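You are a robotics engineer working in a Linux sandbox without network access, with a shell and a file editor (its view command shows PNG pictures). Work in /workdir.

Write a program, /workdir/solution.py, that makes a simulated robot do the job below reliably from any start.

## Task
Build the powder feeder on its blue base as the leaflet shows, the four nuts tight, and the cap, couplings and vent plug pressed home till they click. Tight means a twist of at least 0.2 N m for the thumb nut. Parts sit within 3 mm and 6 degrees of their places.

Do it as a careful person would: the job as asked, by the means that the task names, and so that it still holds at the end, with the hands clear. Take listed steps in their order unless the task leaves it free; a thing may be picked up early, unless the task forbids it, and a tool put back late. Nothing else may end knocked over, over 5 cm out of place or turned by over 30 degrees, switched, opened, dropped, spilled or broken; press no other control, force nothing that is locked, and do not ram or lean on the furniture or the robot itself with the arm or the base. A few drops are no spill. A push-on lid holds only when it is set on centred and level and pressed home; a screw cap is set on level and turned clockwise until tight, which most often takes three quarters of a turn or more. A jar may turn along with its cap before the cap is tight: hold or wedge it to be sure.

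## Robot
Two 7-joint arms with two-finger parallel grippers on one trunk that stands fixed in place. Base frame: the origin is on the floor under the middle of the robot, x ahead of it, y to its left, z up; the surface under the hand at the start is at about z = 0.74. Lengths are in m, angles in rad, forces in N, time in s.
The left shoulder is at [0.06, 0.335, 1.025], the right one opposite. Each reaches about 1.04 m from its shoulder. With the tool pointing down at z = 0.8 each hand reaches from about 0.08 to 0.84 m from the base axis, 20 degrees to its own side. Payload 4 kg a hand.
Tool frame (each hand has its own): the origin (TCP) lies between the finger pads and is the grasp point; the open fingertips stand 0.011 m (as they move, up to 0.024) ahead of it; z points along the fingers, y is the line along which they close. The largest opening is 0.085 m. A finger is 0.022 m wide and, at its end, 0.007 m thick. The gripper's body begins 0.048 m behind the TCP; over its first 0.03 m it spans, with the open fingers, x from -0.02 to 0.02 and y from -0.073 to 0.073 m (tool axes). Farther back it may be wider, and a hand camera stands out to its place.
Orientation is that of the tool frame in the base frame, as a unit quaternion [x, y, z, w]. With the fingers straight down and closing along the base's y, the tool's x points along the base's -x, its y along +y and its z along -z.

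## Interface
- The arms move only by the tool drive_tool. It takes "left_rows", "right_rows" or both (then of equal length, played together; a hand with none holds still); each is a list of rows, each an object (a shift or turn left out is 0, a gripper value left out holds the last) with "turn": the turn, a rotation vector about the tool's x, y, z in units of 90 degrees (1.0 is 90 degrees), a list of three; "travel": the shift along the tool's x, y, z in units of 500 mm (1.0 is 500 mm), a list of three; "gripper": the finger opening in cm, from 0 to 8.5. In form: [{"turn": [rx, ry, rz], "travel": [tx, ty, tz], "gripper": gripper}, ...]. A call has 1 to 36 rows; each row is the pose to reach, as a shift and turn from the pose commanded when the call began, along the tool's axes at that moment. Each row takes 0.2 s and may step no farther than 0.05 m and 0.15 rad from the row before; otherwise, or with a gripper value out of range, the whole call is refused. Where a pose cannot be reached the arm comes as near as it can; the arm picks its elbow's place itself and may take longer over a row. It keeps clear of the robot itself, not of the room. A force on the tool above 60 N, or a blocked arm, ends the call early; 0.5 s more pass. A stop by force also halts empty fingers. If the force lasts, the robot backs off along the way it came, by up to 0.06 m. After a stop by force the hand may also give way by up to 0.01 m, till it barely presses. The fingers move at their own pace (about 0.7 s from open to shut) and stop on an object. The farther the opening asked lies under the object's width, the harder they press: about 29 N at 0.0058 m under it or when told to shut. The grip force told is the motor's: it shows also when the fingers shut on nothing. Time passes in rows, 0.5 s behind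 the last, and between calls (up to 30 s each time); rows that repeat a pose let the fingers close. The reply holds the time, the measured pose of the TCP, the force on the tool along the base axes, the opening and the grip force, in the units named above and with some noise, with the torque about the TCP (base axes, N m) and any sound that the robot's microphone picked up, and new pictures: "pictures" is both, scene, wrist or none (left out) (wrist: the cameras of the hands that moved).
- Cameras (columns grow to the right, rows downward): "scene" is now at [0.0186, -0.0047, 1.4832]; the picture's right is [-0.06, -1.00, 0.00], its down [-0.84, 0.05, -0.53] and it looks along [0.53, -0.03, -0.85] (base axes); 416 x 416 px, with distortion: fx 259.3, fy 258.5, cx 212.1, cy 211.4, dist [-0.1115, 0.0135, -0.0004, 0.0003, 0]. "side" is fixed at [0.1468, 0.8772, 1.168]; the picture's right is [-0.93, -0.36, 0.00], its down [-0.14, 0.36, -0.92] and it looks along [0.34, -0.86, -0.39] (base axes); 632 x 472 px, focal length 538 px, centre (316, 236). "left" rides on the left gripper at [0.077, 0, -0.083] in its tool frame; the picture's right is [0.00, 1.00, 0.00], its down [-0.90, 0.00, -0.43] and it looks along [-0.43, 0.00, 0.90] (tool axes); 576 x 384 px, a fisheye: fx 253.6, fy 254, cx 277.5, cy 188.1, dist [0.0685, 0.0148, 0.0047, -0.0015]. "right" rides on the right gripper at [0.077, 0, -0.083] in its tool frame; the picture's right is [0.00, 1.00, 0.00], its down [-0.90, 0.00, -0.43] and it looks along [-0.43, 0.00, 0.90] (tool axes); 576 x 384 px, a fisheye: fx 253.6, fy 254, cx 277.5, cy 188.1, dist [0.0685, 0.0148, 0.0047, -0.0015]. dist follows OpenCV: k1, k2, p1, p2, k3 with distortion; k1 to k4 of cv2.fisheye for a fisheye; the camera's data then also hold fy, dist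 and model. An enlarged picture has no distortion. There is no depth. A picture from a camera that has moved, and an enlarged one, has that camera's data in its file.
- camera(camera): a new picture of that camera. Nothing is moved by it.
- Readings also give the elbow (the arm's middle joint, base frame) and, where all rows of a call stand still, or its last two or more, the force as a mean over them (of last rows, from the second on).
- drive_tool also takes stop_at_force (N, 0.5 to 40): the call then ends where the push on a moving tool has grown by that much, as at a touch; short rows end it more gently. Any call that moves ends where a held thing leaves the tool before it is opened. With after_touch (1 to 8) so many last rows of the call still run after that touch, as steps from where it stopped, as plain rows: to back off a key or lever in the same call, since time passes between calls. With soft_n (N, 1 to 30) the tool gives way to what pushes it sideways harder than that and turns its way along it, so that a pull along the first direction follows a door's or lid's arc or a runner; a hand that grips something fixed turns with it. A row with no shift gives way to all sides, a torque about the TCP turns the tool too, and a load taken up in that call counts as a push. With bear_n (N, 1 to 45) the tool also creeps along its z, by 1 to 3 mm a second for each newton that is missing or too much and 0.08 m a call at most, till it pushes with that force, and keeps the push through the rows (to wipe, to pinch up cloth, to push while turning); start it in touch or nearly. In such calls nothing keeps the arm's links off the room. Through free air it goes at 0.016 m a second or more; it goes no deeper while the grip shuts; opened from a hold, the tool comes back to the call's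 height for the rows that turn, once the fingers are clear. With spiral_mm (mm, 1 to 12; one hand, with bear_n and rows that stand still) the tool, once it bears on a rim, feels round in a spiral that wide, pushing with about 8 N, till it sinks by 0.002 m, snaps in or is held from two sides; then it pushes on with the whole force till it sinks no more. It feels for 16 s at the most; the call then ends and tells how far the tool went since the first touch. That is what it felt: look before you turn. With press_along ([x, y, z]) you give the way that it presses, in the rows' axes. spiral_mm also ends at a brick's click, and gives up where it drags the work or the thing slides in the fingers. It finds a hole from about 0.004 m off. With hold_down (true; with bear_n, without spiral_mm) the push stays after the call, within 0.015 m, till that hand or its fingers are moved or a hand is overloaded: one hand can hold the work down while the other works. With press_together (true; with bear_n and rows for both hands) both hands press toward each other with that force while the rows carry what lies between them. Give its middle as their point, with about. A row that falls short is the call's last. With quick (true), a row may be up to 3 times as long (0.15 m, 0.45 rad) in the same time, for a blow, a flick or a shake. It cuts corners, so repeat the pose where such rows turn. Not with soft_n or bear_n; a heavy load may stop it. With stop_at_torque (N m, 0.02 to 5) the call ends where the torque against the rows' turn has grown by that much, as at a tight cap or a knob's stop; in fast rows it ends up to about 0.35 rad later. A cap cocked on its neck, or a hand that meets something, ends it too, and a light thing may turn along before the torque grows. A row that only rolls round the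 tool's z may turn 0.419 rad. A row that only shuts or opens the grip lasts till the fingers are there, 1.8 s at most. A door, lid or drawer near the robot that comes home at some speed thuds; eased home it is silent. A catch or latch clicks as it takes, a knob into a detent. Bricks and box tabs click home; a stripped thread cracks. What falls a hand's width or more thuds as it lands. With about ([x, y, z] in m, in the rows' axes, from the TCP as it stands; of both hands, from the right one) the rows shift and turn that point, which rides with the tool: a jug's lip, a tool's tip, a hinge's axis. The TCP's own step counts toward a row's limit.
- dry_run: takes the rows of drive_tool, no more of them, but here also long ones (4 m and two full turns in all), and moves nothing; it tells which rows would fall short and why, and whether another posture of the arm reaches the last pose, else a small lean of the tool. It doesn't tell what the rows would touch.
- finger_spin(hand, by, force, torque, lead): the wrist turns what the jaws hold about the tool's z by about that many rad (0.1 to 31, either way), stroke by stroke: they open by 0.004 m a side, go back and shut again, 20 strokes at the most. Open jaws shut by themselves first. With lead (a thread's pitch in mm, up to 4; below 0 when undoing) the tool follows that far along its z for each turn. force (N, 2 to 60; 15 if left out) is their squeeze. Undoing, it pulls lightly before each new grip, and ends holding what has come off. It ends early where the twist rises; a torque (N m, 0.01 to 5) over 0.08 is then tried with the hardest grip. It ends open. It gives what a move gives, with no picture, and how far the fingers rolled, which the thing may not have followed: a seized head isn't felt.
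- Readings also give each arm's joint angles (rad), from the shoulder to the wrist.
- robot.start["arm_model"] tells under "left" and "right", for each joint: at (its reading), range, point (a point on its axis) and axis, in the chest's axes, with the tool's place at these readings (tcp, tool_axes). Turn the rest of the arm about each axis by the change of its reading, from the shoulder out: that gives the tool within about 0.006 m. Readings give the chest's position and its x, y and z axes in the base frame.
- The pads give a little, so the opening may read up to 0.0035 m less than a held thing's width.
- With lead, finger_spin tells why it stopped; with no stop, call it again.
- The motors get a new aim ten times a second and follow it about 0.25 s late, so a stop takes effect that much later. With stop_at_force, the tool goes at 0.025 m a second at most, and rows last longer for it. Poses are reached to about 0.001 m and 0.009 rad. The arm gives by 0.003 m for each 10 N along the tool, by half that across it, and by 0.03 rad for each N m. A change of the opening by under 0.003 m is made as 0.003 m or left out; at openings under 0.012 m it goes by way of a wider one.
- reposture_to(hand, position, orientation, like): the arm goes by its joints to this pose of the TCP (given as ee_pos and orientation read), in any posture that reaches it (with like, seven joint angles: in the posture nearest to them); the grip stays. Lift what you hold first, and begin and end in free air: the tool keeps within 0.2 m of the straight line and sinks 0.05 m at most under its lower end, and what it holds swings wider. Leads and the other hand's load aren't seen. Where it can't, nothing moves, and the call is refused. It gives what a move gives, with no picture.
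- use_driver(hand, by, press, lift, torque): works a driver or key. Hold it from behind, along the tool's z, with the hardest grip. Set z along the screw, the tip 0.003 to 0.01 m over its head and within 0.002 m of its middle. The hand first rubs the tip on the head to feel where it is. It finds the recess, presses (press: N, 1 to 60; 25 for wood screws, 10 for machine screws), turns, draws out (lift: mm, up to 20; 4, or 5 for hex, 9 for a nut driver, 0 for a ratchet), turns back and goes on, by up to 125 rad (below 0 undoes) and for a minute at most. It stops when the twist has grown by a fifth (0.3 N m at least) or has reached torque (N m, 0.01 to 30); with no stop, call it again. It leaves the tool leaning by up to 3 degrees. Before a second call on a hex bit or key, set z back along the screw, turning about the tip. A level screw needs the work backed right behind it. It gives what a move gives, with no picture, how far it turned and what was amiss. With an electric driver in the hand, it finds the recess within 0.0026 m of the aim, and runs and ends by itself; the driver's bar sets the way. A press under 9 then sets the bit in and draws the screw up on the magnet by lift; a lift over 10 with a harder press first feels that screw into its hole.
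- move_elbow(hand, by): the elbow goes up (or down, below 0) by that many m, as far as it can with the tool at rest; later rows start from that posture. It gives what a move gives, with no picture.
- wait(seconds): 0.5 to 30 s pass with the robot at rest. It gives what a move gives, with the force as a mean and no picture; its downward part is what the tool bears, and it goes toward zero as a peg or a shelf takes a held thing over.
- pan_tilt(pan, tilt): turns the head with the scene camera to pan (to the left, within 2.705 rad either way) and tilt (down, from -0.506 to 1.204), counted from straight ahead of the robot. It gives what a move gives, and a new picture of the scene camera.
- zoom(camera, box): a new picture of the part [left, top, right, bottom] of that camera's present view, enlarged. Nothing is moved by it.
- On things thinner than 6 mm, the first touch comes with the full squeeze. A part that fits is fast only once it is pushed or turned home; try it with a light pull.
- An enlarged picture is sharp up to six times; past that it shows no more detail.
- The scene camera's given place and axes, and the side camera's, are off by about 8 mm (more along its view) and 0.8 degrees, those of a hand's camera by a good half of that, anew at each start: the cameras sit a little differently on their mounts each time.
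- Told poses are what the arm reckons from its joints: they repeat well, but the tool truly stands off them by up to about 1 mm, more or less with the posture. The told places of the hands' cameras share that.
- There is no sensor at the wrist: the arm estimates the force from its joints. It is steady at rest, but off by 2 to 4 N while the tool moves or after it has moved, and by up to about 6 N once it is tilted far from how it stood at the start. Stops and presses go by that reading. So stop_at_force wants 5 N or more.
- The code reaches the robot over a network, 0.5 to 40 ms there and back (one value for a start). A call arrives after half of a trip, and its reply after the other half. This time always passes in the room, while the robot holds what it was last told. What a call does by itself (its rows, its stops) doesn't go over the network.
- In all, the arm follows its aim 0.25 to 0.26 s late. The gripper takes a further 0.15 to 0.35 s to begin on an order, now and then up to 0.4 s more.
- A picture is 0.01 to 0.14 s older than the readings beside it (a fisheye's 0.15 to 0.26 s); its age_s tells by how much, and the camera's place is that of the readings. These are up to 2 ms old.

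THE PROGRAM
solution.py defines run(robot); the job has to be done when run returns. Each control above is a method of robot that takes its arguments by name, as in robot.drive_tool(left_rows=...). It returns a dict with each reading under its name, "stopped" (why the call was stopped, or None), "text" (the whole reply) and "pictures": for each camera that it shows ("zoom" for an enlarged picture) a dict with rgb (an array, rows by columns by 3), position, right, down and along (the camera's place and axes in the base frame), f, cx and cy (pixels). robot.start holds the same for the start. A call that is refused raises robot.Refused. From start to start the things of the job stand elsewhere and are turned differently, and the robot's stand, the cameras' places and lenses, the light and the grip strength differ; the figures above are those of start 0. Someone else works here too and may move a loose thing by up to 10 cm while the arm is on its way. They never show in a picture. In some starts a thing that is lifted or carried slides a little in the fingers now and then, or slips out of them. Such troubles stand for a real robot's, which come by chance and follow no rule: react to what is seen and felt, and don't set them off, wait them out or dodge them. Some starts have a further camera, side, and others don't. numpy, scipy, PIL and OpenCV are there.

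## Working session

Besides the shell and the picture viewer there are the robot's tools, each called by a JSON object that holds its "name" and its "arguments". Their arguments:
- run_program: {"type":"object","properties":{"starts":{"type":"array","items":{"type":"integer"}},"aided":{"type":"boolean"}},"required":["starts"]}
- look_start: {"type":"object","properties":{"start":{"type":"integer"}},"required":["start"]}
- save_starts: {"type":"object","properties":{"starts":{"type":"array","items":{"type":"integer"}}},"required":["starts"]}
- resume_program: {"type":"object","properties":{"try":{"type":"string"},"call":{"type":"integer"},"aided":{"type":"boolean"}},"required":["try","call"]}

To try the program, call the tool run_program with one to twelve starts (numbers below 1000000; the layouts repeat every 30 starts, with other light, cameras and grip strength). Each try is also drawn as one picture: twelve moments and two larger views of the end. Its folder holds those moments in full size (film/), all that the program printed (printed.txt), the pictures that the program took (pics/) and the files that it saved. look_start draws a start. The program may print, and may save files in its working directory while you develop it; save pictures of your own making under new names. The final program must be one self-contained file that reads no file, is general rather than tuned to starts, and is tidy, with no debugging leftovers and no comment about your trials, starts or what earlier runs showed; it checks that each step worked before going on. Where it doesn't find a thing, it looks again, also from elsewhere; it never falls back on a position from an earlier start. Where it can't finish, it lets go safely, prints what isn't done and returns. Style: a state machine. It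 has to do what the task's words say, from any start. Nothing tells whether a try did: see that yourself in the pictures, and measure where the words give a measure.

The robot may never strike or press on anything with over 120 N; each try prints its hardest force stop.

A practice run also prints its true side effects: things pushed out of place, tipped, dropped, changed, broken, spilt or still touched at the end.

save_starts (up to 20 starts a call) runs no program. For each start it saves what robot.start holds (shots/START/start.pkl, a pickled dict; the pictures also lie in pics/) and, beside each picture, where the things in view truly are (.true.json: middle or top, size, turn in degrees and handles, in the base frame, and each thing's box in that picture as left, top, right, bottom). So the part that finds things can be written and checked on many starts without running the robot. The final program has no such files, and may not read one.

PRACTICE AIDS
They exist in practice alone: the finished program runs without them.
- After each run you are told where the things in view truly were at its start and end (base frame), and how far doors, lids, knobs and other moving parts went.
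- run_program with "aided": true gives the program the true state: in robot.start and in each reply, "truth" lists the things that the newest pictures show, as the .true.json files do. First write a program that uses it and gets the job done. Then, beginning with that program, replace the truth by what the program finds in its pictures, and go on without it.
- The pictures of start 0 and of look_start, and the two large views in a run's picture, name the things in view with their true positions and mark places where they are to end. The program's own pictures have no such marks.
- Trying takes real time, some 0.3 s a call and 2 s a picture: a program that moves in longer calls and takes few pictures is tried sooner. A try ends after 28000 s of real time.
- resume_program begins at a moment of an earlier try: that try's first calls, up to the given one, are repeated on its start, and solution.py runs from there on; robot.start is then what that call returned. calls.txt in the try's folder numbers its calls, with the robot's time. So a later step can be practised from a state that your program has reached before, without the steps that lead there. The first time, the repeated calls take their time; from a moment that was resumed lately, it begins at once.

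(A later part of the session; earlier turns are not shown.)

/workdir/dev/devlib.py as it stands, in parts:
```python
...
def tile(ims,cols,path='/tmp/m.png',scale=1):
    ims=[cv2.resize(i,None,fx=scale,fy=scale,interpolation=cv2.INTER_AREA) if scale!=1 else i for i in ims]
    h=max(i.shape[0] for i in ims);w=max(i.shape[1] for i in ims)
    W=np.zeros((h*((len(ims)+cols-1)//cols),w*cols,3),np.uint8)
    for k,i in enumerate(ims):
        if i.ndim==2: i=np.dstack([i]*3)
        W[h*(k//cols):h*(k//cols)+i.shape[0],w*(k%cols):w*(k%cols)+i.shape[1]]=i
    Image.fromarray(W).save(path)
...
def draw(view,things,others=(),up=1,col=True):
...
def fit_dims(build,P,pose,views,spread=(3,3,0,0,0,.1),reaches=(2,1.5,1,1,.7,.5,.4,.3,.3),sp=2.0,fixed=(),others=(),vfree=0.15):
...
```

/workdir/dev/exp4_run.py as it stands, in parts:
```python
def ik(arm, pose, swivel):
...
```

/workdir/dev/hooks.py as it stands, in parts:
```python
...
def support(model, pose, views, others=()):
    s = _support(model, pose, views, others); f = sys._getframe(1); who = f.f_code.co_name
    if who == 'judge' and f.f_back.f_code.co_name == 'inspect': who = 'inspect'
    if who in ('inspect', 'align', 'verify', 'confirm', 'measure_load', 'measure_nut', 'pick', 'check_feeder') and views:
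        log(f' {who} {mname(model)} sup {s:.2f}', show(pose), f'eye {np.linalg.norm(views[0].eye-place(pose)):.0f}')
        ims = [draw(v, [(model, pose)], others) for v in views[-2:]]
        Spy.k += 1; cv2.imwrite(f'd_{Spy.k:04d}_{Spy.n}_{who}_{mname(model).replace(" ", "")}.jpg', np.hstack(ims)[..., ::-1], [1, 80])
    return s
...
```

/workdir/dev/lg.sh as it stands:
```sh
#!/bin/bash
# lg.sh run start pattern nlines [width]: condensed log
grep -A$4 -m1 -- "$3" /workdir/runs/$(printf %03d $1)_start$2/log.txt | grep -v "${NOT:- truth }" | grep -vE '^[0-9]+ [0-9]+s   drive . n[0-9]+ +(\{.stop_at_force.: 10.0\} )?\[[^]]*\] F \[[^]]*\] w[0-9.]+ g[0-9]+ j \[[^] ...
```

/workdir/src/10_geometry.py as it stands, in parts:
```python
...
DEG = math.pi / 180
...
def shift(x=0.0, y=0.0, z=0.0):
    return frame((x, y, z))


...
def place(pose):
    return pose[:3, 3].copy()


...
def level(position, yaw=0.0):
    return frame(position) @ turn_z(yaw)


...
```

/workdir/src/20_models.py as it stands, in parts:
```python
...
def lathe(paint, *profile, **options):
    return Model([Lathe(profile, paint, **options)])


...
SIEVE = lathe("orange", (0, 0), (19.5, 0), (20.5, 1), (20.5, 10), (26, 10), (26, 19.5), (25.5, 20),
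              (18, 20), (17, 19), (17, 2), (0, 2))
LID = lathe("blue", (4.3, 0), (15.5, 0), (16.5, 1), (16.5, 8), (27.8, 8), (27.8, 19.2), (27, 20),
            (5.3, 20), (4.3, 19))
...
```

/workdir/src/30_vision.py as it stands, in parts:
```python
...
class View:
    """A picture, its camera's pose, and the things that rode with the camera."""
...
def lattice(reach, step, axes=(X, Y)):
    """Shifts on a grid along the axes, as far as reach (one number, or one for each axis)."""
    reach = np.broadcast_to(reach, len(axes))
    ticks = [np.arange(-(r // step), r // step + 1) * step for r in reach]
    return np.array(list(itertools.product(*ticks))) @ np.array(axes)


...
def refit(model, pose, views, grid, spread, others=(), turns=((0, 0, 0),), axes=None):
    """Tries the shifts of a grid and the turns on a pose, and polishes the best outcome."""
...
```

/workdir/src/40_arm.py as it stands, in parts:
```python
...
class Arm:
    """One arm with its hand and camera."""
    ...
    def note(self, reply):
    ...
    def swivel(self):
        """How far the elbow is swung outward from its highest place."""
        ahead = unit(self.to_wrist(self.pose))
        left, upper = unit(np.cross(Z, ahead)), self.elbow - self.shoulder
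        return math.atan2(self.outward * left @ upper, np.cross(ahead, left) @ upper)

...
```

View /tmp/m.png

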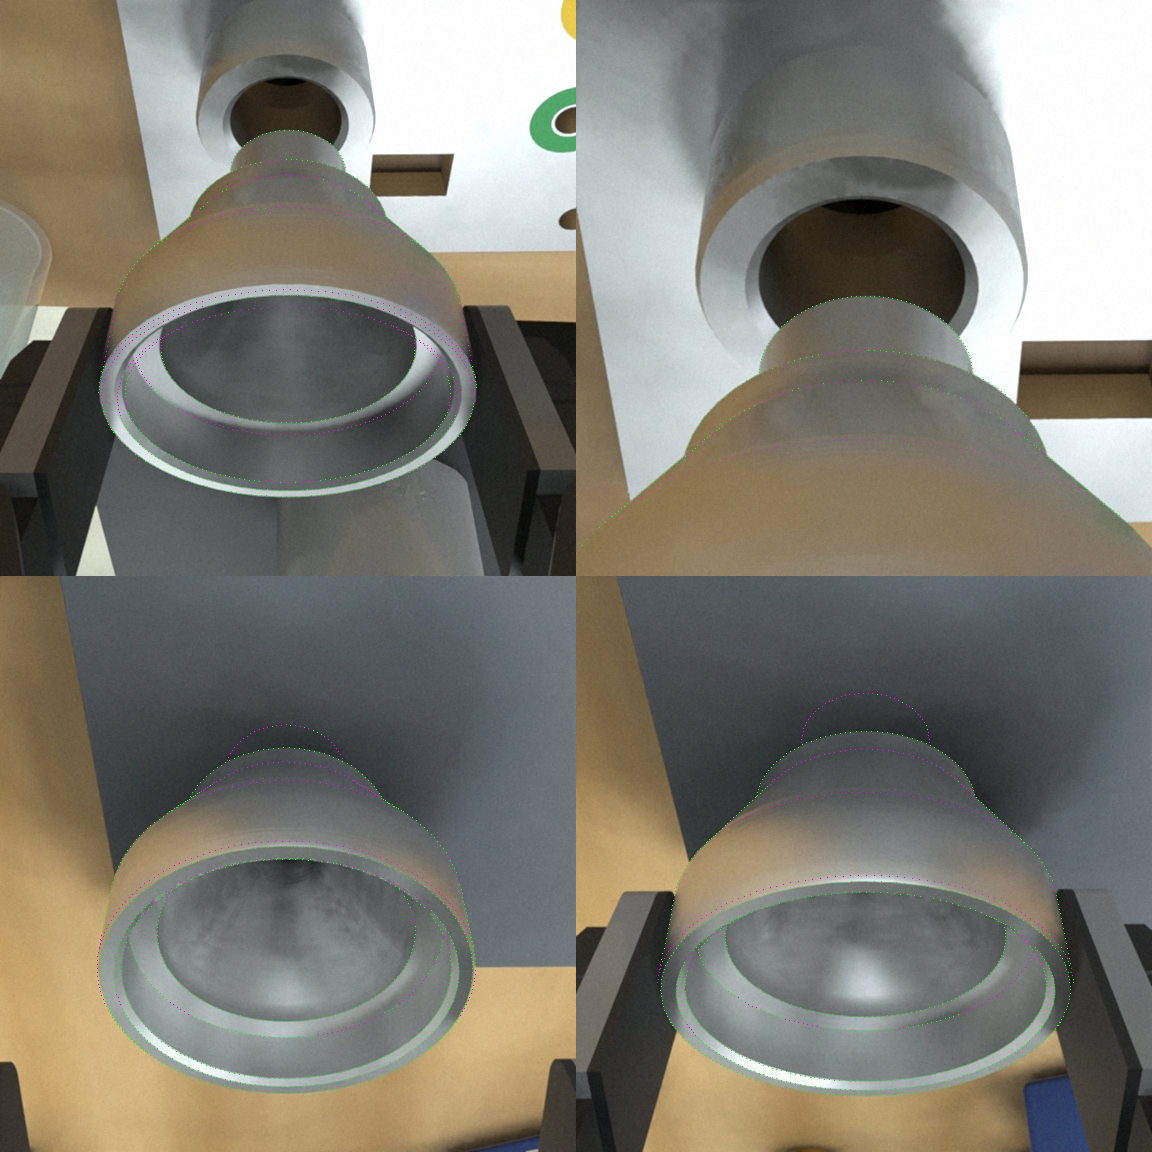

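```bash
cd /workdir && cat > /tmp/t1.py <<'E'
exec(open('/workdir/dev/devlib.py').read())
d=pickle.load(open('/workdir/runs/008_start0/low.pkl','rb'))
for k in ('funnel','sieve','lid','vent'): print(k,type(d[k]), len(d[k]), [type(x) for x in d[k]][:4], list(d[k][0]) if isinstance(d[k],list) else list(d[k]))
M=pickle.load(open('/workdir/dev/mount0.pkl','rb')); print(type(M), M.keys() if isinstance(M,dict) else '')
E
python /tmp/t1.py; grep -n 'low' runs/008_start0/solution.py | head
```

```text
funnel <class 'list'> 1 [<class 'tuple'>] ['right', {'position': array([ 0.37, -0.46,  0.87]), 'right': array([ 0.34,  0.94, -0.  ]), 'down': array([ 0.38, -0.14,  0.92]), 'along': array([ 0.86, -0.31, -0.4 ]), 'f': 1694.8, 'cx': 298.1, 'cy': 298.5, 'age_s': 0.169, 'rgb': array([[[151, 111,  68],
        [153, 113,  70],
        [153, 109,  67],
        ...,
        [153, 117,  78],
        [152, 116,  77],
        [152, 116,  75]],

       [[148, 110,  65],
        [149, 109,  66],
        [150, 107,  64],
        ...,
        [152, 116,  75],
        [154, 119,  78],
        [156, 121,  77]],

       [[145, 105,  60],
        [148, 107,  64],
        [151, 108,  66],
        ...,
        [150, 113,  73],
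        [149, 115,  75],
        [155, 121,  78]],

       ...,

       [[177, 164, 146],
        [177, 165, 147],
        [178, 166, 148],
        ...,
        [183, 141,  88],
        [182, 141,  88],
        [184, 144,  92]],

       [[180, 166, 148],
        [178, 165, 147],
        [176, 164, 147],
        ...,
        [187, 146,  93],
        [184, 142,  90],
        [187, 144,  91]],

       [[183, 170, 154],
        [179, 168, 150],
        [176, 165, 145],
        ...,
        [192, 149,  96],
        [191, 148,  95],
        [189, 147,  91]]], shape=(576, 576, 3), dtype=uint8)}, (array([ 0.48, -0.5 ,  0.85]), array([[-0.71,  0.34,  0.61],
       [ 0.26,  0.94, -0.22],
       [-0.65, -0.  , -0.76]]))]
sieve <class 'list'> 1 [<class 'tuple'>] ['right', {'position': array([ 0.24, -0.43,  0.94]), 'right': array([ 0.34,  0.94, -0.  ]), 'down': array([ 0.58, -0.21,  0.78]), 'along': array([ 0.74, -0.27, -0.62]), 'f': 2148.7, 'cx': 296.8, 'cy': 361.9, 'age_s': 0.165, 'rgb': array([[[165, 122,  80],
        [164, 123,  78],
        [164, 121,  76],
        ...,
        [162, 120,  77],
        [159, 119,  72],
        [162, 118,  75]],

       [[167, 126,  81],
        [166, 126,  80],
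        [165, 125,  80],
        ...,
        [159, 116,  72],
        [157, 117,  72],
        [160, 119,  75]],

       [[165, 124,  80],
        [167, 125,  80],
        [167, 126,  82],
        ...,
        [159, 118,  71],
        [154, 115,  69],
        [152, 114,  69]],

       ...,

       [[199, 154,  98],
        [199, 154,  98],
        [200, 153,  98],
        ...,
        [180, 135,  84],
        [178, 133,  80],
        [176, 133,  79]],

       [[197, 154,  98],
        [199, 154,  98],
        [201, 155,  99],
        ...,
        [180, 137,  85],
        [177, 133,  81],
        [177, 132,  79]],

       [[196, 152,  98],
        [199, 155, 100],
        [200, 154,  97],
        ...,
        [180, 137,  83],
        [180, 137,  84],
        [182, 138,  85]]], shape=(576, 576, 3), dtype=uint8)}, (array([ 0.34, -0.46,  0.9 ]), array([[-0.84,  0.35,  0.41],
       [ 0.31,  0.94, -0.15],
       [-0.44, -0.  , -0.9 ]]))]
lid <class 'list'> 1 [<class 'tuple'>] ['right', {'position': array([ 0.46, -0.22,  0.89]), 'right': array([0.34, 0.94, 0.  ]), 'down': array([ 0.43, -0.16,  0.89]), 'along': array([ 0.84, -0.3 , -0.45]), 'f': 2148.7, 'cx': 313.4, 'cy': 309.9, 'age_s': 0.181, 'rgb': array([[[176, 134,  85],
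        [179, 136,  88],
        [180, 136,  87],
        ...,
        [183, 141,  89],
        [184, 142,  90],
        [188, 142,  90]],

       [[176, 132,  82],
        [181, 137,  88],
        [181, 136,  86],
        ...,
        [182, 141,  88],
        [184, 140,  88],
        [187, 142,  90]],

       [[179, 136,  86],
        [181, 137,  88],
        [179, 134,  86],
        ...,
        [183, 139,  89],
        [185, 140,  89],
        [187, 141,  92]],

       ...,

       [[212, 164, 110],
        [211, 165, 110],
        [213, 167, 111],
        ...,
        [210, 163, 108],
        [211, 165, 109],
        [211, 165, 109]],

       [[209, 164, 108],
        [211, 166, 108],
        [212, 167, 109],
        ...,
        [211, 164, 108],
        [212, 166, 110],
        [212, 166, 109]],

       [[209, 166, 108],
        [211, 167, 108],
        [211, 164, 108],
        ...,
        [213, 166, 110],
        [214, 169, 111],
        [213, 167, 110]]], shape=(576, 576, 3), dtype=uint8)}, (array([ 0.57, -0.26,  0.87]), array([[-0.75,  0.34,  0.57],
       [ 0.27,  0.94, -0.2 ],
       [-0.61,  0.  , -0.79]]))]
vent <class 'list'> 1 [<class 'tuple'>] ['right', {'position': array([ 0.26, -0.31,  0.93]), 'right': array([0.34, 0.94, 0.  ]), 'down': array([ 0.62, -0.23,  0.75]), 'along': array([ 0.71, -0.25, -0.66]), 'f': 2148.7, 'cx': 309.4, 'cy': 379.0, 'age_s': 0.176, 'rgb': array([[[164, 122,  76],
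        [165, 120,  76],
        [163, 119,  74],
        ...,
        [162, 123,  81],
        [161, 121,  79],
        [160, 120,  78]],

       [[161, 122,  74],
        [163, 119,  74],
        [164, 121,  74],
        ...,
        [162, 123,  80],
        [163, 124,  81],
        [161, 123,  80]],

       [[163, 122,  73],
        [161, 118,  72],
        [165, 122,  74],
        ...,
        [159, 122,  79],
        [158, 120,  78],
        [160, 121,  81]],

       ...,

       [[173, 131,  81],
        [174, 131,  81],
        [173, 131,  80],
        ...,
        [ 61,  54,  49],
        [ 61,  52,  47],
        [ 62,  51,  47]],

       [[171, 126,  78],
        [171, 125,  76],
        [173, 127,  79],
        ...,
        [ 63,  56,  50],
        [ 61,  53,  48],
        [ 59,  51,  46]],

       [[169, 124,  75],
        [169, 123,  76],
        [170, 125,  77],
        ...,
        [ 62,  55,  48],
        [ 61,  52,  49],
        [ 62,  55,  50]]], shape=(576, 576, 3), dtype=uint8)}, (array([ 0.36, -0.34,  0.89]), array([[-0.86,  0.34,  0.37],
       [ 0.31,  0.94, -0.13],
       [-0.39,  0.  , -0.92]]))]
<class 'dict'> dict_keys(['left', 'right'])
75:    def low(h,n,P,s,yaw,el=22,dist=0.24):
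79:    low('right','funnel',(0.579,-0.536,0.768),0.04,-20,24,0.24)
80:    low('right','sieve',(0.457,-0.507,0.75),0.035,-20,24,0.28)
81:    low('right','vent',(0.44,-0.375,0.75),0.03,-20,30,0.24)
82:    low('right','yellow',(0.335,-0.45,0.75),0.03,-20,30,0.24)
83:    low('right','lid',(0.711,-0.313,0.75),0.035,-20,27,0.3)
89:    low('right','shaft',(0.400,-0.099,0.795),0.03,0,28,0.2)
91:    low('left','stirrer',(0.603,0.004,0.776),0.045,-10,24,0.3)
92:    low('left','white',(0.549,-0.036,0.767),0.04,-10,25,0.3)
93:    low('left','cap',(0.31,0.04,0.747),0.03,20,35,0.2)
```

```bash
cd /workdir && cat > /tmp/t1.py <<'E'
exec(open('/workdir/dev/devlib.py').read())
d=pickle.load(open('/workdir/runs/008_start0/low.pkl','rb'))
M=pickle.load(open('/workdir/dev/mount0.pkl','rb'))
def lv(k):
    h,p,_=d[k][0]; m=M[h]; m=m[0] if isinstance(m,tuple) else m
    return View(p,m)
def build(r0,zc,rc,z1,z2,R,H,rb,zl,rl):
    return lathe("metal",(5.6,0),(r0-1,0),(r0,1),(r0,zc),(rc,zc),(rc,z1),(R,z2),(R,H-.5),(R-.5,H),(rb+1,H),(rb,H-1),(rb,zl),(rl,zl),(5.6,17.5))
P=dict(r0=12,zc=19,rc=19,z1=23,z2=42,R=29,H=56,rb=25.4,zl=46,rl=21)
v=lv('funnel'); p=refit(build(**P),level((579,-536,740)),[v],lattice(6,.7),(2,2,1,0,0,0))
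P1,p,m,dv=fit_dims(build,P,p,[v],spread=(2,2,1,0,0,0),fixed=('R',))
ims=[draw(v,[(m,shift(*dv[0])@p)])]
for k,m,c in(('sieve',SIEVE,(457,-507,740)),('lid',LID,(711,-313,740))):
    v=lv(k); p=refit(m,level(c),[v],lattice(6,.7),(2,2,1,0,0,0)); print(k,place(p),support(m,p,[v])); ims.append(draw(v,[(m,p)]))
ims.append(lv('vent').rgb)
tile(ims,2)
E
python /tmp/t1.py
```

```text
{'r0': 11.92, 'zc': 18.5, 'rc': 18.94, 'z1': 22.61, 'z2': 41.71, 'R': 29.0, 'H': 55.45, 'rb': 25.34, 'zl': 45.55, 'rl': 20.8} [ 579.98 -534.43  741.22] 0.0 sup [0.72]
sieve [ 459.44 -505.16  738.41] 0.8409994541612976
lid [ 711.84 -310.59  739.49] 0.7657351018735277
```

View /tmp/m.png

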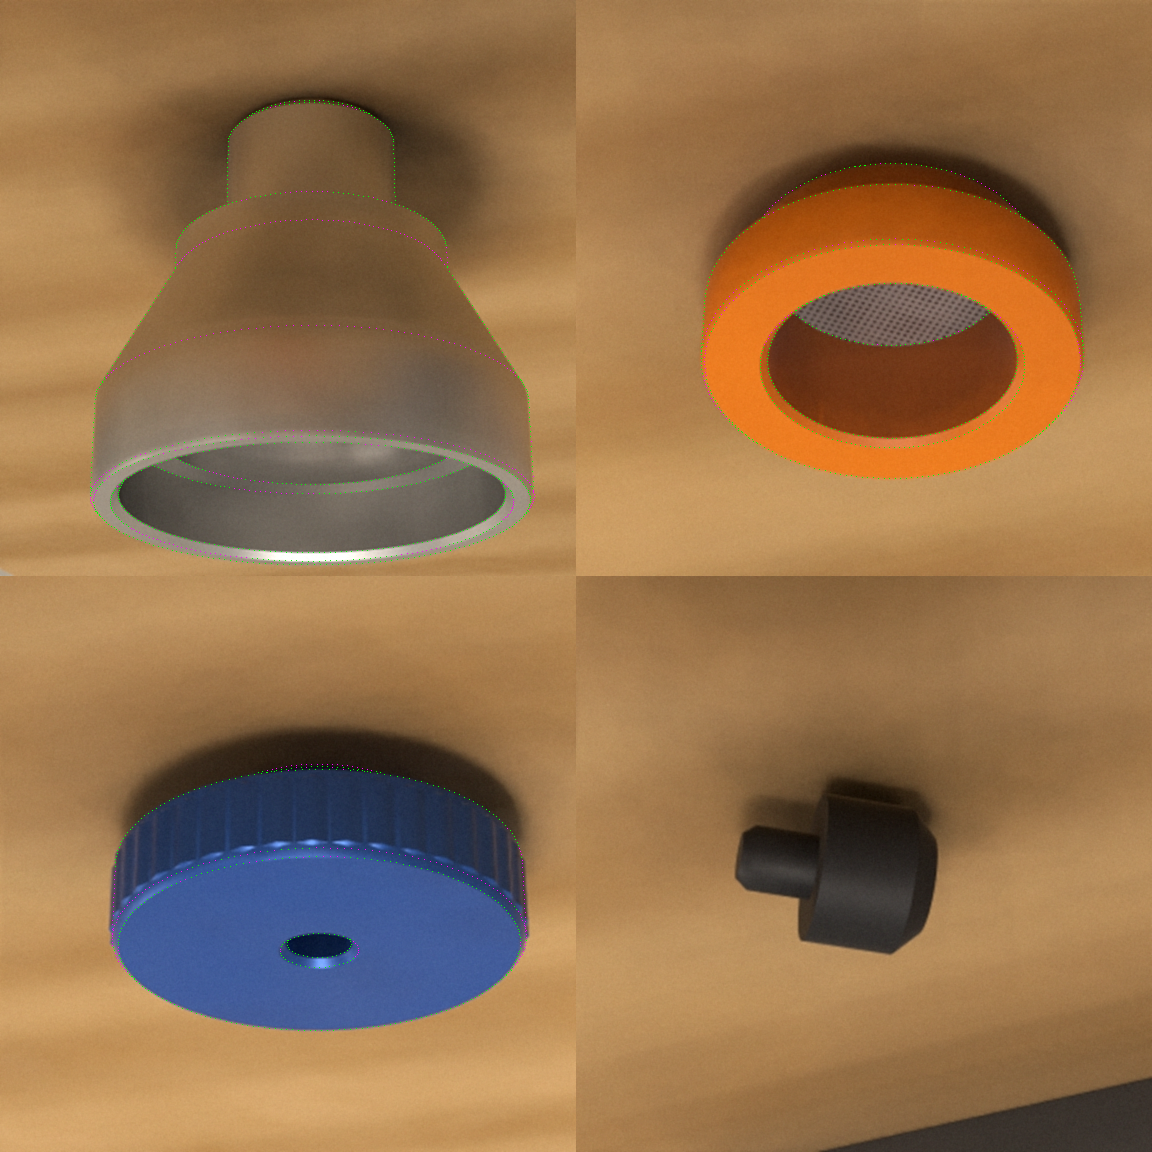

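```bash
cd /workdir && for s in 3 11; do echo == $s; grep -E 'found (yellow|green|nut|vent)|missing|inspect|SETBACK|>>|confirm y' runs/017_start$s/log.txt | grep -v SURVEY | head -28 | cut -c1-150; done; python - <<'E'
import json,glob
for s in range(30):
    T=json.load(open(glob.glob(f'/workdir/shots/{s}/pics/*scene.true.json')[0]))['things']
    for t in T:
        if t['centre'][2]-t['size'][2]/2>0.7445 or t.get('tilt',0)>3: print(s,t['name'],t['centre'],t.get('tilt'))
E
```

```text
== 3
114 100s  found green coupling 0.69 [ 755.79 -329.54  747.97] lean 90 yaw -80
114 100s  found yellow coupling 0.70 [ 574.34 -497.97  747.97] lean 90 yaw -93
114 100s  found nut 0.82 [ 746.32 -113.6   747.5 ] lean 0 yaw -0
114 100s  found nut 0.81 [ 513.7  -471.37  747.5 ] lean 0 yaw 0
114 100s  found nut 0.81 [ 524.2 -219.1  747.5] lean 0 yaw -0
114 100s  found vent plug 0.47 [ 393.93 -272.49  748.94] lean 90 yaw 165
114 100s  found nut 0.71 [ 746.26 -113.61  747.5 ] lean 0 yaw -0
114 100s  table [ 351. -696.] [1044.  597.] leaflet [780. 240. 740.] missing []
114 100s >> yellow coupling r PARK rack c4.9 hc0.8 w16 | d639 t-45 s0.00 room 10 | d569 t45 s0.54 room 25
118 137s  inspect yellow coupling sup 0.95 [ 575.21 -482.99  748.19] z-axis[ -0.08 -57.3 ] yaw 89.9 eye 178
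121 140s  confirm yellow coupling sup 0.91 [ 575.26 -482.77  748.01] z-axis[ -0.04 -57.3 ] yaw 89.7 eye 153
144 168s >> yellow coupling r CLICK  c0.0 hc0.0 w16 | d567 t0 s0.00 room 25 | d590 t0 s0.00 room 25
147 172s  inspect yellow coupling sup 0.84 [ 622.95 -379.59  755.59] z-axis[0. 0.] yaw -165.0 eye 180
150 174s  confirm yellow coupling sup 0.95 [ 622.86 -379.38  755.42] z-axis[0. 0.] yaw -165.0 eye 168
178 220s >> green coupling r PARK  c7.1 hc0.0 w16 | d688 t10 s0.38 room 14 | d672 t10 s0.16 room 12
181 240s  inspect green coupling sup 0.94 [ 753.19 -314.39  747.51] z-axis[ 11.58 -56.11] yaw 100.7 eye 165
201 267s >> green coupling l PARK rack c4.2 hc0.8 w16 | d456 t-45 s0.15 room 10 | d673 t45 s0.23 room 19
205 279s  inspect green coupling sup 0.96 [496.7  214.64 747.82] z-axis[ 0.35 57.29] yaw -90.3 eye 177
230 308s >> green coupling r CLICK  c0.1 hc0.0 w16 | d567 t0 s0.00 room 16 | d614 t0 s0.00 room 14
235 320s  inspect green coupling sup 0.85 [ 622.38 -271.94  755.56] z-axis[0. 0.] yaw 14.9 eye 178
== 11
72 60s  found green coupling 0.66 [ 481.6  -501.8   747.97] lean 90 yaw -36
72 60s  found yellow coupling 0.54 [ 376.76 -336.87  747.97] lean 90 yaw 106
72 60s  found nut 0.85 [335.51 -65.66 747.5 ] lean 0 yaw -0
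72 60s  found nut 0.84 [ 307.8  -174.65  747.5 ] lean 0 yaw -0
72 60s  found nut 0.78 [ 304.05 -384.54  747.5 ] lean 0 yaw -0
72 60s  found vent plug 0.66 [ 290.4  -234.54  748.94] lean 90 yaw 170
72 60s  found nut 0.79 [337.22 -66.99 753.47] lean 0 yaw 0
72 60s  table [ 204. -696.] [900. 597.] leaflet [663. 219. 740.] missing []
72 60s >> yellow coupling r PARK rack c6.3 hc0.8 w16 | d343 t-45 s0.35 room 10 | d507 t45 s0.76 room 25
76 98s  inspect yellow coupling sup 0.52 [ 381.71 -357.28  747.27] z-axis[-9.76 56.46] yaw -80.1 eye 180
76 98s !!! SETBACK INSPECT yellow coupling the yellow coupling is not where it was
83 105s  found yellow coupling 0.73 [ 377.91 -339.97  747.97] lean 90 yaw 106
83 105s >> yellow coupling r PARK rack c6.2 hc0.8 w16 | d342 t-45 s0.36 room 10 | d507 t45 s0.76 room 25
86 112s  inspect yellow coupling sup 0.53 [ 382.03 -356.45  747.89] z-axis[-12.66  55.88] yaw 102.7 eye 177
86 112s !!! SETBACK INSPECT yellow coupling the yellow coupling is not where it was
93 119s  found yellow coupling 0.74 [ 377.96 -339.88  747.97] lean 90 yaw 106
93 119s >> yellow coupling r PARK rack c6.2 hc0.8 w16 | d342 t-45 s0.36 room 10 | d507 t45 s0.76 room 25
96 126s  inspect yellow coupling sup 0.52 [ 382.75 -356.    748.11] z-axis[-15.47  55.17] yaw 105.7 eye 177
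96 126s !!! SETBACK INSPECT yellow coupling the yellow coupling is not where it was
103 133s  found yellow coupling 0.72 [ 378.21 -339.89  747.97] lean 90 yaw 106
103 133s >> yellow coupling r PARK rack c6.2 hc0.8 w16 | d341 t-45 s0.37 room 10 | d507 t45 s0.76 room 25
106 140s  inspect yellow coupling sup 0.53 [ 381.46 -356.49  747.94] z-axis[-10.99  56.23] yaw 100.9 eye 177
106 140s !!! SETBACK INSPECT yellow coupling the yellow coupling is not where it was
113 147s  found yellow coupling 0.73 [ 377.78 -339.86  747.97] lean 90 yaw 106
113 147s >> yellow coupling r PARK rack c6.2 hc0.8 w16 | d342 t-45 s0.36 room 10 | d507 t45 s0.76 room 25
116 154s  inspect yellow coupling sup 0.56 [ 381.95 -356.2   747.69] z-axis[-12.31  55.96] yaw -77.5 eye 177
116 154s !!! SETBACK INSPECT yellow coupling the yellow coupling is not where it was
123 160s  found yellow coupling 0.74 [ 377.69 -340.07  747.97] lean 90 yaw 106
4 black suction shoe [0.578, -0.046, 0.753] 85
12 hopper funnel [0.527, -0.034, 0.773] 0
21 hopper funnel [0.7, -0.422, 0.761] 68
```

```bash
cd /workdir && for s in 7 14; do echo == $s; NOT=xxx dev/lg.sh 17 $s 'ALIGN nut' 70 200 | grep -v 'truth [fgmwbhspr]'; done
```

```text
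== 7
149 180s truth thumb nut [350. -24. 909. 88. 1.]
150 181s truth thumb nut [376. 110. 747. -90. 0.]
150 181s truth thumb nut [ 462. -436. 747. -23. 0.]
152 181s align base sup 0.77 [437.6 -41.73 740. ] z-axis[0. 0.] yaw -1.3 eye 282
153 183s truth thumb nut [382. -94. 869. 89. 1.]
155 184s measure_load nut sup 0.78 [382.26 -93.71 861.15] z-axis[0.06 0.18] yaw -61.1 eye 135
155 184s measure_load nut sup 0.82 [382.1 -93.28 860.69] z-axis[ 0.21 -0.1 ] yaw -61.1 eye 135
155 184s load [ 0.03 -0.01 0.01] [0.02 0.17 0. ]
157 184s confirm base sup 0.67 [437.54 -41.68 739.99] z-axis[0. 0.] yaw -1.2 eye 263
158 186s truth thumb nut [382. -94. 861. 88. 1.]
159 186s truth thumb nut [382. -94. 859. 88. 1.]
160 187s truth thumb nut [376. 110. 747. -90. 0.]
160 187s truth thumb nut [ 462. -436. 747. -23. 0.]
160 187s truth thumb nut [382. -95. 857. 88. 1.]
161 188s truth thumb nut [382. -95. 847. 88. 0.]
161 188s sink left 7.1 xy [-0.37 0.12] rot [ 0.03 -0.05 0.14]
164 190s measure_nut nut sup 0.81 [382. -93.99 838.86] z-axis[0. 0.] yaw -61.2 eye 135
165 191s sink left 0.0 xy [-0.01 -0.17] rot [ 0.2 -0.12 -0. ]
166 254s truth thumb nut [ 382. -95. 844. -102. 0.]
166 254s finge l n0 {'hand': 'left', 'by': 20.0, 'lead': 1.25, 'force': 15, 'torque': 0.2} [382.7 -95.2 864.4] F [0.2 0.7 0.2] w41.7 g0 j [1.44 1.22 2.87] fingers rolled: 15.882 | strokes: 6
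167 255s truth thumb nut [376. 110. 747. -90. 0.]
167 255s truth thumb nut [ 462. -436. 747. -23. 0.]
168 255s measure_nut nut sup 0.63 [381.79 -94.01 836.88] z-axis[0. 0.] yaw -61.2 eye 134
169 256s sink left -0.6 xy [-0.41 -0.47] rot [0.16 0.03 0. ]
170 315s truth thumb nut [ 382. -95. 841. -102. 0.]
170 315s finge l n0 {'hand': 'left', 'by': 20.0, 'lead': 1.25, 'force': 15, 'torque': 0.2} [381.9 -94.3 860.7] F [ 3.6 -0.3 1.6] w41.7 g0 j [1.45 1.19 2.88] fingers rolled: 12.566 | strokes: 5
172 316s measure_nut nut sup 0.61 [381.79 -93.92 834.31] z-axis[0. 0.] yaw -61.2 eye 134
173 317s sink left 0.4 xy [-0.01 0.43] rot [ 0.04 0.25 -0. ]
174 362s truth thumb nut [382. -95. 840. 151. 0.]
174 362s finge l n0 {'hand': 'left', 'by': 8.149926896487933, 'lead': 1.25, 'force': 15, 'torque': 0.2} [382.4 -94.5 861.2] F [1. 1.1 1.4] w41.7 g0 j [1.45 1.09 1.77] fingers rolled: 8.151 | strokes: 
176 363s measure_nut nut sup 0.72 [381.64 -94.25 832.77] z-axis[0. 0.] yaw -61.2 eye 135
179 366s verify nut sup 0.84 [382.4 -94.52 831.59] z-axis[0.06 0.26] yaw -61.2 eye 159
== 14
171 195s truth thumb nut [627. 62. 901. -26. 0.]
172 196s truth thumb nut [ 497. -239. 747. -45. 0.]
174 196s align base sup 0.48 [644.19 75.18 739.31] z-axis[0. 0.] yaw 96.1 eye 283
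175 197s truth thumb nut [702. 28. 868. -25. 1.]
175 197s truth thumb nut [ 503. -334. 747. -171. 0.]
177 198s measure_load nut sup 0.78 [701.42 27.97 859.9 ] z-axis[-0.21 0.1 ] yaw -23.8 eye 145
177 198s measure_load nut sup 0.83 [699.67 28.76 858.16] z-axis[ 1.39 -0.61] yaw -23.8 eye 148
177 198s load [ 0.03 0. -0. ] [-0.01 0.26 -0. ]
179 198s confirm base sup 0.55 [643.96 75.53 738.89] z-axis[0. 0.] yaw 96.1 eye 286
180 200s truth thumb nut [702. 28. 861. -25. 1.]
181 201s truth thumb nut [702. 28. 857. -25. 1.]
182 202s truth thumb nut [ 497. -239. 747. -45. 0.]
182 202s truth thumb nut [703. 28. 855. -26. 1.]
182 202s truth thumb nut [ 503. -334. 747. -171. 0.]
183 203s truth thumb nut [704. 28. 847. -25. 0.]
183 203s sink left 7.9 xy [0.4 0.07] rot [ 0.13 0.04 -0.03]
186 206s measure_nut nut sup 0.53 [703.19 27.33 838.66] z-axis[0. 0.] yaw -23.9 eye 144
187 206s sink left 0.3 xy [ 0.13 -0.04] rot [-0.07 -0.34 -0.14]
188 270s truth thumb nut [704. 28. 844. 174. 0.]
188 270s finge l n0 {'hand': 'left', 'by': 20.0, 'lead': 1.25, 'force': 15, 'torque': 0.2} [703.6 27.9 861.9] F [-0.4 0.6 -0.8] w41.7 g0 j [0.35 1.57 2.71] fingers rolled: 15.359 | strokes: 6
189 271s truth thumb nut [ 497. -239. 747. -45. 0.]
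190 271s measure_nut nut sup 0.68 [703.75 27.44 837.54] z-axis[0. 0.] yaw -23.9 eye 142
191 272s sink left -0.4 xy [-0.17 -0.54] rot [ 0.11 -0. 0.11]
192 332s truth thumb nut [704. 28. 841. 173. 0.]
192 332s truth thumb nut [ 503. -334. 747. -171. 0.]
192 332s finge l n0 {'hand': 'left', 'by': 20.0, 'lead': 1.25, 'force': 15, 'torque': 0.2} [703.1 28.8 863.9] F [-2.8 -0.5 -0.9] w41.7 g0 j [0.35 1.57 2.74] fingers rolled: 12.566 | strokes: 5
194 333s measure_nut nut sup 0.70 [704.12 27.51 834.41] z-axis[0. 0.] yaw -23.9 eye 147
195 334s sink left 0.4 xy [-0.87 -1.04] rot [ 0.13 0.34 -0. ]
196 410s truth chamber cover [645. 75. 840. 96. 1.]
196 410s truth thumb nut [ 704. 28. 839. -120. 0.]
196 410s finge l n0 {'hand': 'left', 'by': 14.166067439912647, 'lead': 1.25, 'force': 15, 'torque': 0.2} [703.9 28. 861.4] F [ 0. 0.4 -0.5] w40.8 g0 j [ 0.28 1.62 -0.65] fingers rolled: 10.873 | strok
198 411s measure_nut nut sup 0.51 [702.9 27.08 830.92] z-axis[0. 0.] yaw -23.9 eye 148
201 413s verify nut sup 0.82 [703.48 27.45 831.52] z-axis[-0.44 0.21] yaw -23.9 eye 166
```

```bash
cd /workdir && cat > /tmp/t2.py <<'E'
exec(open('/workdir/dev/devlib.py').read())
exec(open('/workdir/dev/exp4_run.py').read().split('def run')[0])
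for s in (2,3,6,25):
    st,rec=pickle.load(open(f'/workdir/runs/018_start{s}/rec.pkl','rb'))
    class F:
        start={**st,'pictures':pickle.load(open('/workdir/shots/0/start.pkl','rb'))['pictures']}
    side=('left','right')[s%2]; a=Arm(F,side); print('==',s,side)
    for n,kw,r in rec:
        h=kw.get('hand') or ('left' if 'left_rows' in kw else 'right')
        if h!=side: continue
        a.note(r); q=np.array(r[side+'_joint angles']); u=ik(a,a.pose,15*DEG)
        print(n[:5],'sw %4.0f'%(a.swivel()/DEG),q,'ideal',u[[0,1,2,6]])
E
python /tmp/t2.py | head -75
```

```text
== 2 left
repos sw   19 [-1.08  0.44 -0.67  1.45  0.27  1.35 -0.12] ideal [-1.02  0.4  -0.58 -0.09]
drive sw   42 [ 0.35  0.69 -1.13  1.48  0.79  1.65  0.52] ideal [ 0.65  0.49 -0.5   0.8 ]
drive sw   45 [ 0.03  0.8  -1.08  1.4   0.7   1.03  0.  ] ideal [ 0.33  0.6  -0.43  0.4 ]
drive sw    8 [ 0.27  0.22 -0.5   1.92  0.69  1.18 -2.  ] ideal [-0.01  0.28 -0.88 -2.1 ]
drive sw   21 [ 0.59  0.49 -0.71  1.73  0.96  1.09 -1.77] ideal [ 0.69  0.45 -0.56 -1.71]
drive sw   39 [-0.28  0.88 -0.83  1.05  0.63  1.96  0.04] ideal [-0.09  0.77 -0.35  0.25]
move_ sw    8 [-0.01  0.75 -0.15  1.06  0.28  1.83  0.34] ideal [-0.08  0.77 -0.35  0.25]
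drive sw    8 [ 0.19  0.53 -0.2   1.34  0.09  1.59 -0.08] ideal [ 0.06  0.56 -0.45 -0.19]
drive sw   -2 [-0.23  0.62  0.08  1.33 -0.36  1.63 -0.6 ] ideal [-0.49  0.65 -0.4  -0.82]
drive sw   15 [-0.31  0.36 -0.66  1.81 -0.12  1.09  1.61] ideal [-0.32  0.36 -0.69  1.59]
drive sw   15 [-0.32  0.36 -0.69  1.83 -0.11  1.05  1.71] ideal [-0.32  0.34 -0.71  1.69]
move_ sw   25 [-0.51  0.45 -0.99  1.83  0.07  1.05  1.52] ideal [-0.32  0.35 -0.71  1.69]
drive sw    5 [ 0.27  0.44 -0.16  1.47 -0.01  1.24 -1.21] ideal [ 0.06  0.48 -0.51 -1.37]
drive sw   -0 [ 0.44  0.49  0.04  1.34 -0.02  1.31 -2.08] ideal [ 0.16  0.54 -0.46 -2.29]
drive sw   -2 [ 0.32  0.14  0.2   2.06  0.61  0.97 -1.8 ] ideal [-0.69  0.25 -1.02 -2.06]
drive sw   11 [ 0.55  0.55 -0.29  1.46 -0.16  1.25 -1.26] ideal [ 0.46  0.57 -0.45 -1.35]
move_ sw   11 [ 0.55  0.54 -0.29  1.46 -0.16  1.25 -1.26] ideal [ 0.46  0.56 -0.45 -1.35]
drive sw   32 [ 0.67  0.69 -0.79  1.2   0.47  1.42  0.6 ] ideal [ 0.85  0.61 -0.41  0.76]
drive sw    3 [ 0.36  0.18 -0.18  1.87 -0.07  0.89 -1.29] ideal [-0.19  0.27 -0.89 -1.56]
drive sw   -1 [ 0.17  0.15  0.1   1.96 -0.34  0.85 -2.05] ideal [-0.72  0.25 -0.99 -2.42]
repos sw   14 [-0.66  0.25 -0.91  1.94 -0.01  0.81 -2.39] ideal [-0.71  0.25 -0.99 -2.43]
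drive sw   34 [-0.4   0.55 -1.15  1.71  0.81  1.06 -1.02] ideal [-0.13  0.36 -0.66 -0.77]
repos sw   16 [-0.14  0.37 -0.66  1.73  0.48  0.89 -0.76] ideal [-0.13  0.36 -0.67 -0.77]
== 3 right
repos sw   20 [-1.1   0.44 -0.69  1.46  0.28  1.35 -0.13] ideal [-1.05  0.39 -0.6  -0.09]
drive sw   29 [ 0.26  0.5  -1.03  1.62  0.44  1.28 -0.95] ideal [ 0.49  0.36 -0.65 -0.77]
drive sw   43 [-0.3   0.67 -1.28  1.7   0.65  1.28  0.06] ideal [ 0.02  0.38 -0.64  0.44]
drive sw   12 [ 0.28  0.22 -0.88  1.96  0.55  1.08 -1.76] ideal [ 0.16  0.24 -1.06 -1.83]
drive sw   65 [-1.15  0.93 -1.56  1.66  0.84  1.21  0.29] ideal [-0.79  0.42 -0.59  1.03]
drive sw   52 [ 0.35  0.95 -1.16  1.32  1.26  1.74  0.9 ] ideal [ 0.66  0.68 -0.39  1.12]
move_ sw   17 [ 0.64  0.7  -0.43  1.34  0.81  1.37  1.12] ideal [ 0.66  0.68 -0.4   1.12]
drive sw    0 [-0.12  0.12  0.06  1.93 -0.01  1.09  0.04] ideal [-1.1   0.22 -1.12 -0.26]
drive sw    3 [-0.22  0.41 -0.07  1.59  0.03  1.15  0.81] ideal [-0.54  0.44 -0.55  0.59]
drive sw   -2 [-0.01  0.15  0.2   1.92 -0.35  1.21 -1.05] ideal [-1.    0.24 -1.01 -1.36]
move_ sw  -22 [ 0.83  0.3   1.28  1.94 -0.56  1.35 -0.75] ideal [-1.    0.24 -1.02 -1.36]
drive sw  -20 [ 1.43  0.28  1.28  2.03  0.02  0.58 -0.59] ideal [-0.45  0.24 -1.04 -1.43]
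drive sw   -3 [-0.2   0.56  0.13  1.41 -0.36  1.35  2.18] ideal [-0.53  0.59 -0.44  1.92]
drive sw  -22 [ 0.97  0.62  0.63  1.3  -0.67  1.4  -1.32] ideal [ 0.4   0.6  -0.42 -1.77]
move_ sw  -17 [ 0.9   0.6   0.5   1.3  -0.6   1.36 -1.37] ideal [ 0.4   0.6  -0.42 -1.76]
drive sw  -20 [ 0.73  0.79  0.47  0.9  -0.33  1.51 -0.87] ideal [ 0.42  0.78 -0.34 -1.19]
drive sw    0 [ 0.83  0.24  0.01  1.79 -0.18  0.83  0.55] ideal [ 0.25  0.31 -0.77  0.21]
repos sw   15 [ 0.26  0.33 -0.74  1.77  0.17  0.83  0.23] ideal [ 0.26  0.31 -0.76  0.2 ]
drive sw   27 [-0.88  0.58 -0.81  1.58  0.11  1.25  1.85] ideal [-0.72  0.48 -0.52  2.  ]
repos sw   16 [-0.72  0.5  -0.52  1.58 -0.05  1.25  2.01] ideal [-0.72  0.47 -0.53  2.01]
== 6 left
repos sw   19 [-1.09  0.44 -0.68  1.46  0.27  1.34 -0.12] ideal [-1.04  0.39 -0.59 -0.09]
drive sw   40 [ 0.25  0.87 -0.87  1.04  0.52  1.77 -0.35] ideal [ 0.45  0.75 -0.36 -0.14]
drive sw   27 [-0.46  0.72 -0.68  1.34 -0.03  1.48 -1.05] ideal [-0.31  0.65 -0.41 -0.92]
drive sw   40 [ 0.56  0.71 -1.06  1.42  0.88  1.59  0.2 ] ideal [ 0.85  0.52 -0.47  0.43]
drive sw   43 [ 0.9   0.86 -0.96  1.14  1.02  1.85  0.73] ideal [ 1.14  0.71 -0.37  0.93]
drive sw   33 [-0.1   0.79 -0.79  1.31  0.91  1.65  0.72] ideal [ 0.1   0.69 -0.39  0.85]
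drive sw   60 [-0.36  0.99 -1.26  1.17  0.43  1.36  1.24] ideal [-0.05  0.7  -0.38  1.72]
move_ sw    4 [ 0.09  0.68 -0.07  1.2  -0.48  1.39  1.86] ideal [-0.05  0.7  -0.38  1.72]
drive sw   -1 [ 0.13  0.25  0.08  1.77 -0.02  1.12  1.93] ideal [-0.49  0.32 -0.75  1.64]
drive sw  -21 [ 0.78  0.94  0.46  0.6  -0.37  1.65 -0.96] ideal [ 0.59  0.95 -0.3  -1.19]
drive sw   -9 [ 0.35  0.22  0.62  1.87 -0.15  1.1   0.13] ideal [-0.82  0.28 -0.86 -0.32]
move_ sw  -24 [ 0.76  0.35  1.21  1.87 -0.37  1.16  0.38] ideal [-0.81  0.28 -0.85 -0.32]
drive sw  -23 [ 0.93  0.55  0.75  1.52 -0.76  0.81  0.77] ideal [ 0.17  0.52 -0.48 -0.01]
drive sw  -46 [ 0.85  0.99  0.95  0.75 -1.06  1.61 -1.66] ideal [ 0.48  0.92 -0.31 -2.03]
drive sw  -17 [ 1.23  0.44  0.65  1.53 -0.34  1.24  0.89] ideal [ 0.46  0.45 -0.54  0.4 ]
drive sw  -11 [ 1.24  0.34  0.5   1.63 -0.17  1.22  1.34] ideal [ 0.45  0.38 -0.62  0.93]
move_ sw  -11 [ 1.24  0.34  0.5   1.63 -0.17  1.22  1.33] ideal [ 0.45  0.38 -0.62  0.93]
drive sw  -19 [ 0.69  0.43  0.73  1.6  -0.3   1.23  1.54] ideal [-0.19  0.42 -0.57  1.02]
drive sw  -42 [ 0.75  0.73  1.08  1.33 -0.64  1.44  0.17] ideal [-0.04  0.59 -0.43 -0.53]
repos sw   15 [-0.04  0.6  -0.4   1.29  0.23  1.3  -0.5 ] ideal [-0.04  0.59 -0.43 -0.52]
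drive sw    2 [ 0.58  0.51 -0.06  1.34  0.04  1.29 -2.28] ideal [ 0.36  0.54 -0.45 -2.46]
repos sw   16 [ 0.35  0.55 -0.45  1.32  0.24  1.33 -2.44] ideal [ 0.36  0.55 -0.45 -2.45]
== 25 right
repos sw   20 [-1.1   0.44 -0.69  1.45  0.28  1.35 -0.12] ideal [-1.04  0.39 -0.59 -0.08]
drive sw   31 [ 0.7   0.76 -0.72  1.17  0.47  1.39 -2.03] ideal [ 0.86  0.68 -0.38 -1.89]
drive sw    2 [-0.6   0.07 -0.23  1.95  0.02  1.12 -1.53] ideal [-1.54  0.2  -1.37 -1.8 ]
drive sw    1 [-0.38  0.04 -0.45  1.96  0.02  1.14 -0.81] ideal [-1.29  0.19 -1.56 -1.08]
drive sw    0 [-0.4   0.01 -0.39  2.2  -0.64  0.97  1.84] ideal [-1.48  0.19 -1.68  1.54]
drive sw    2 [ 0.07  0.1  -0.28  2.1  -0.15  0.44  0.29] ideal [-0.69  0.22 -1.22 -0.26]
```

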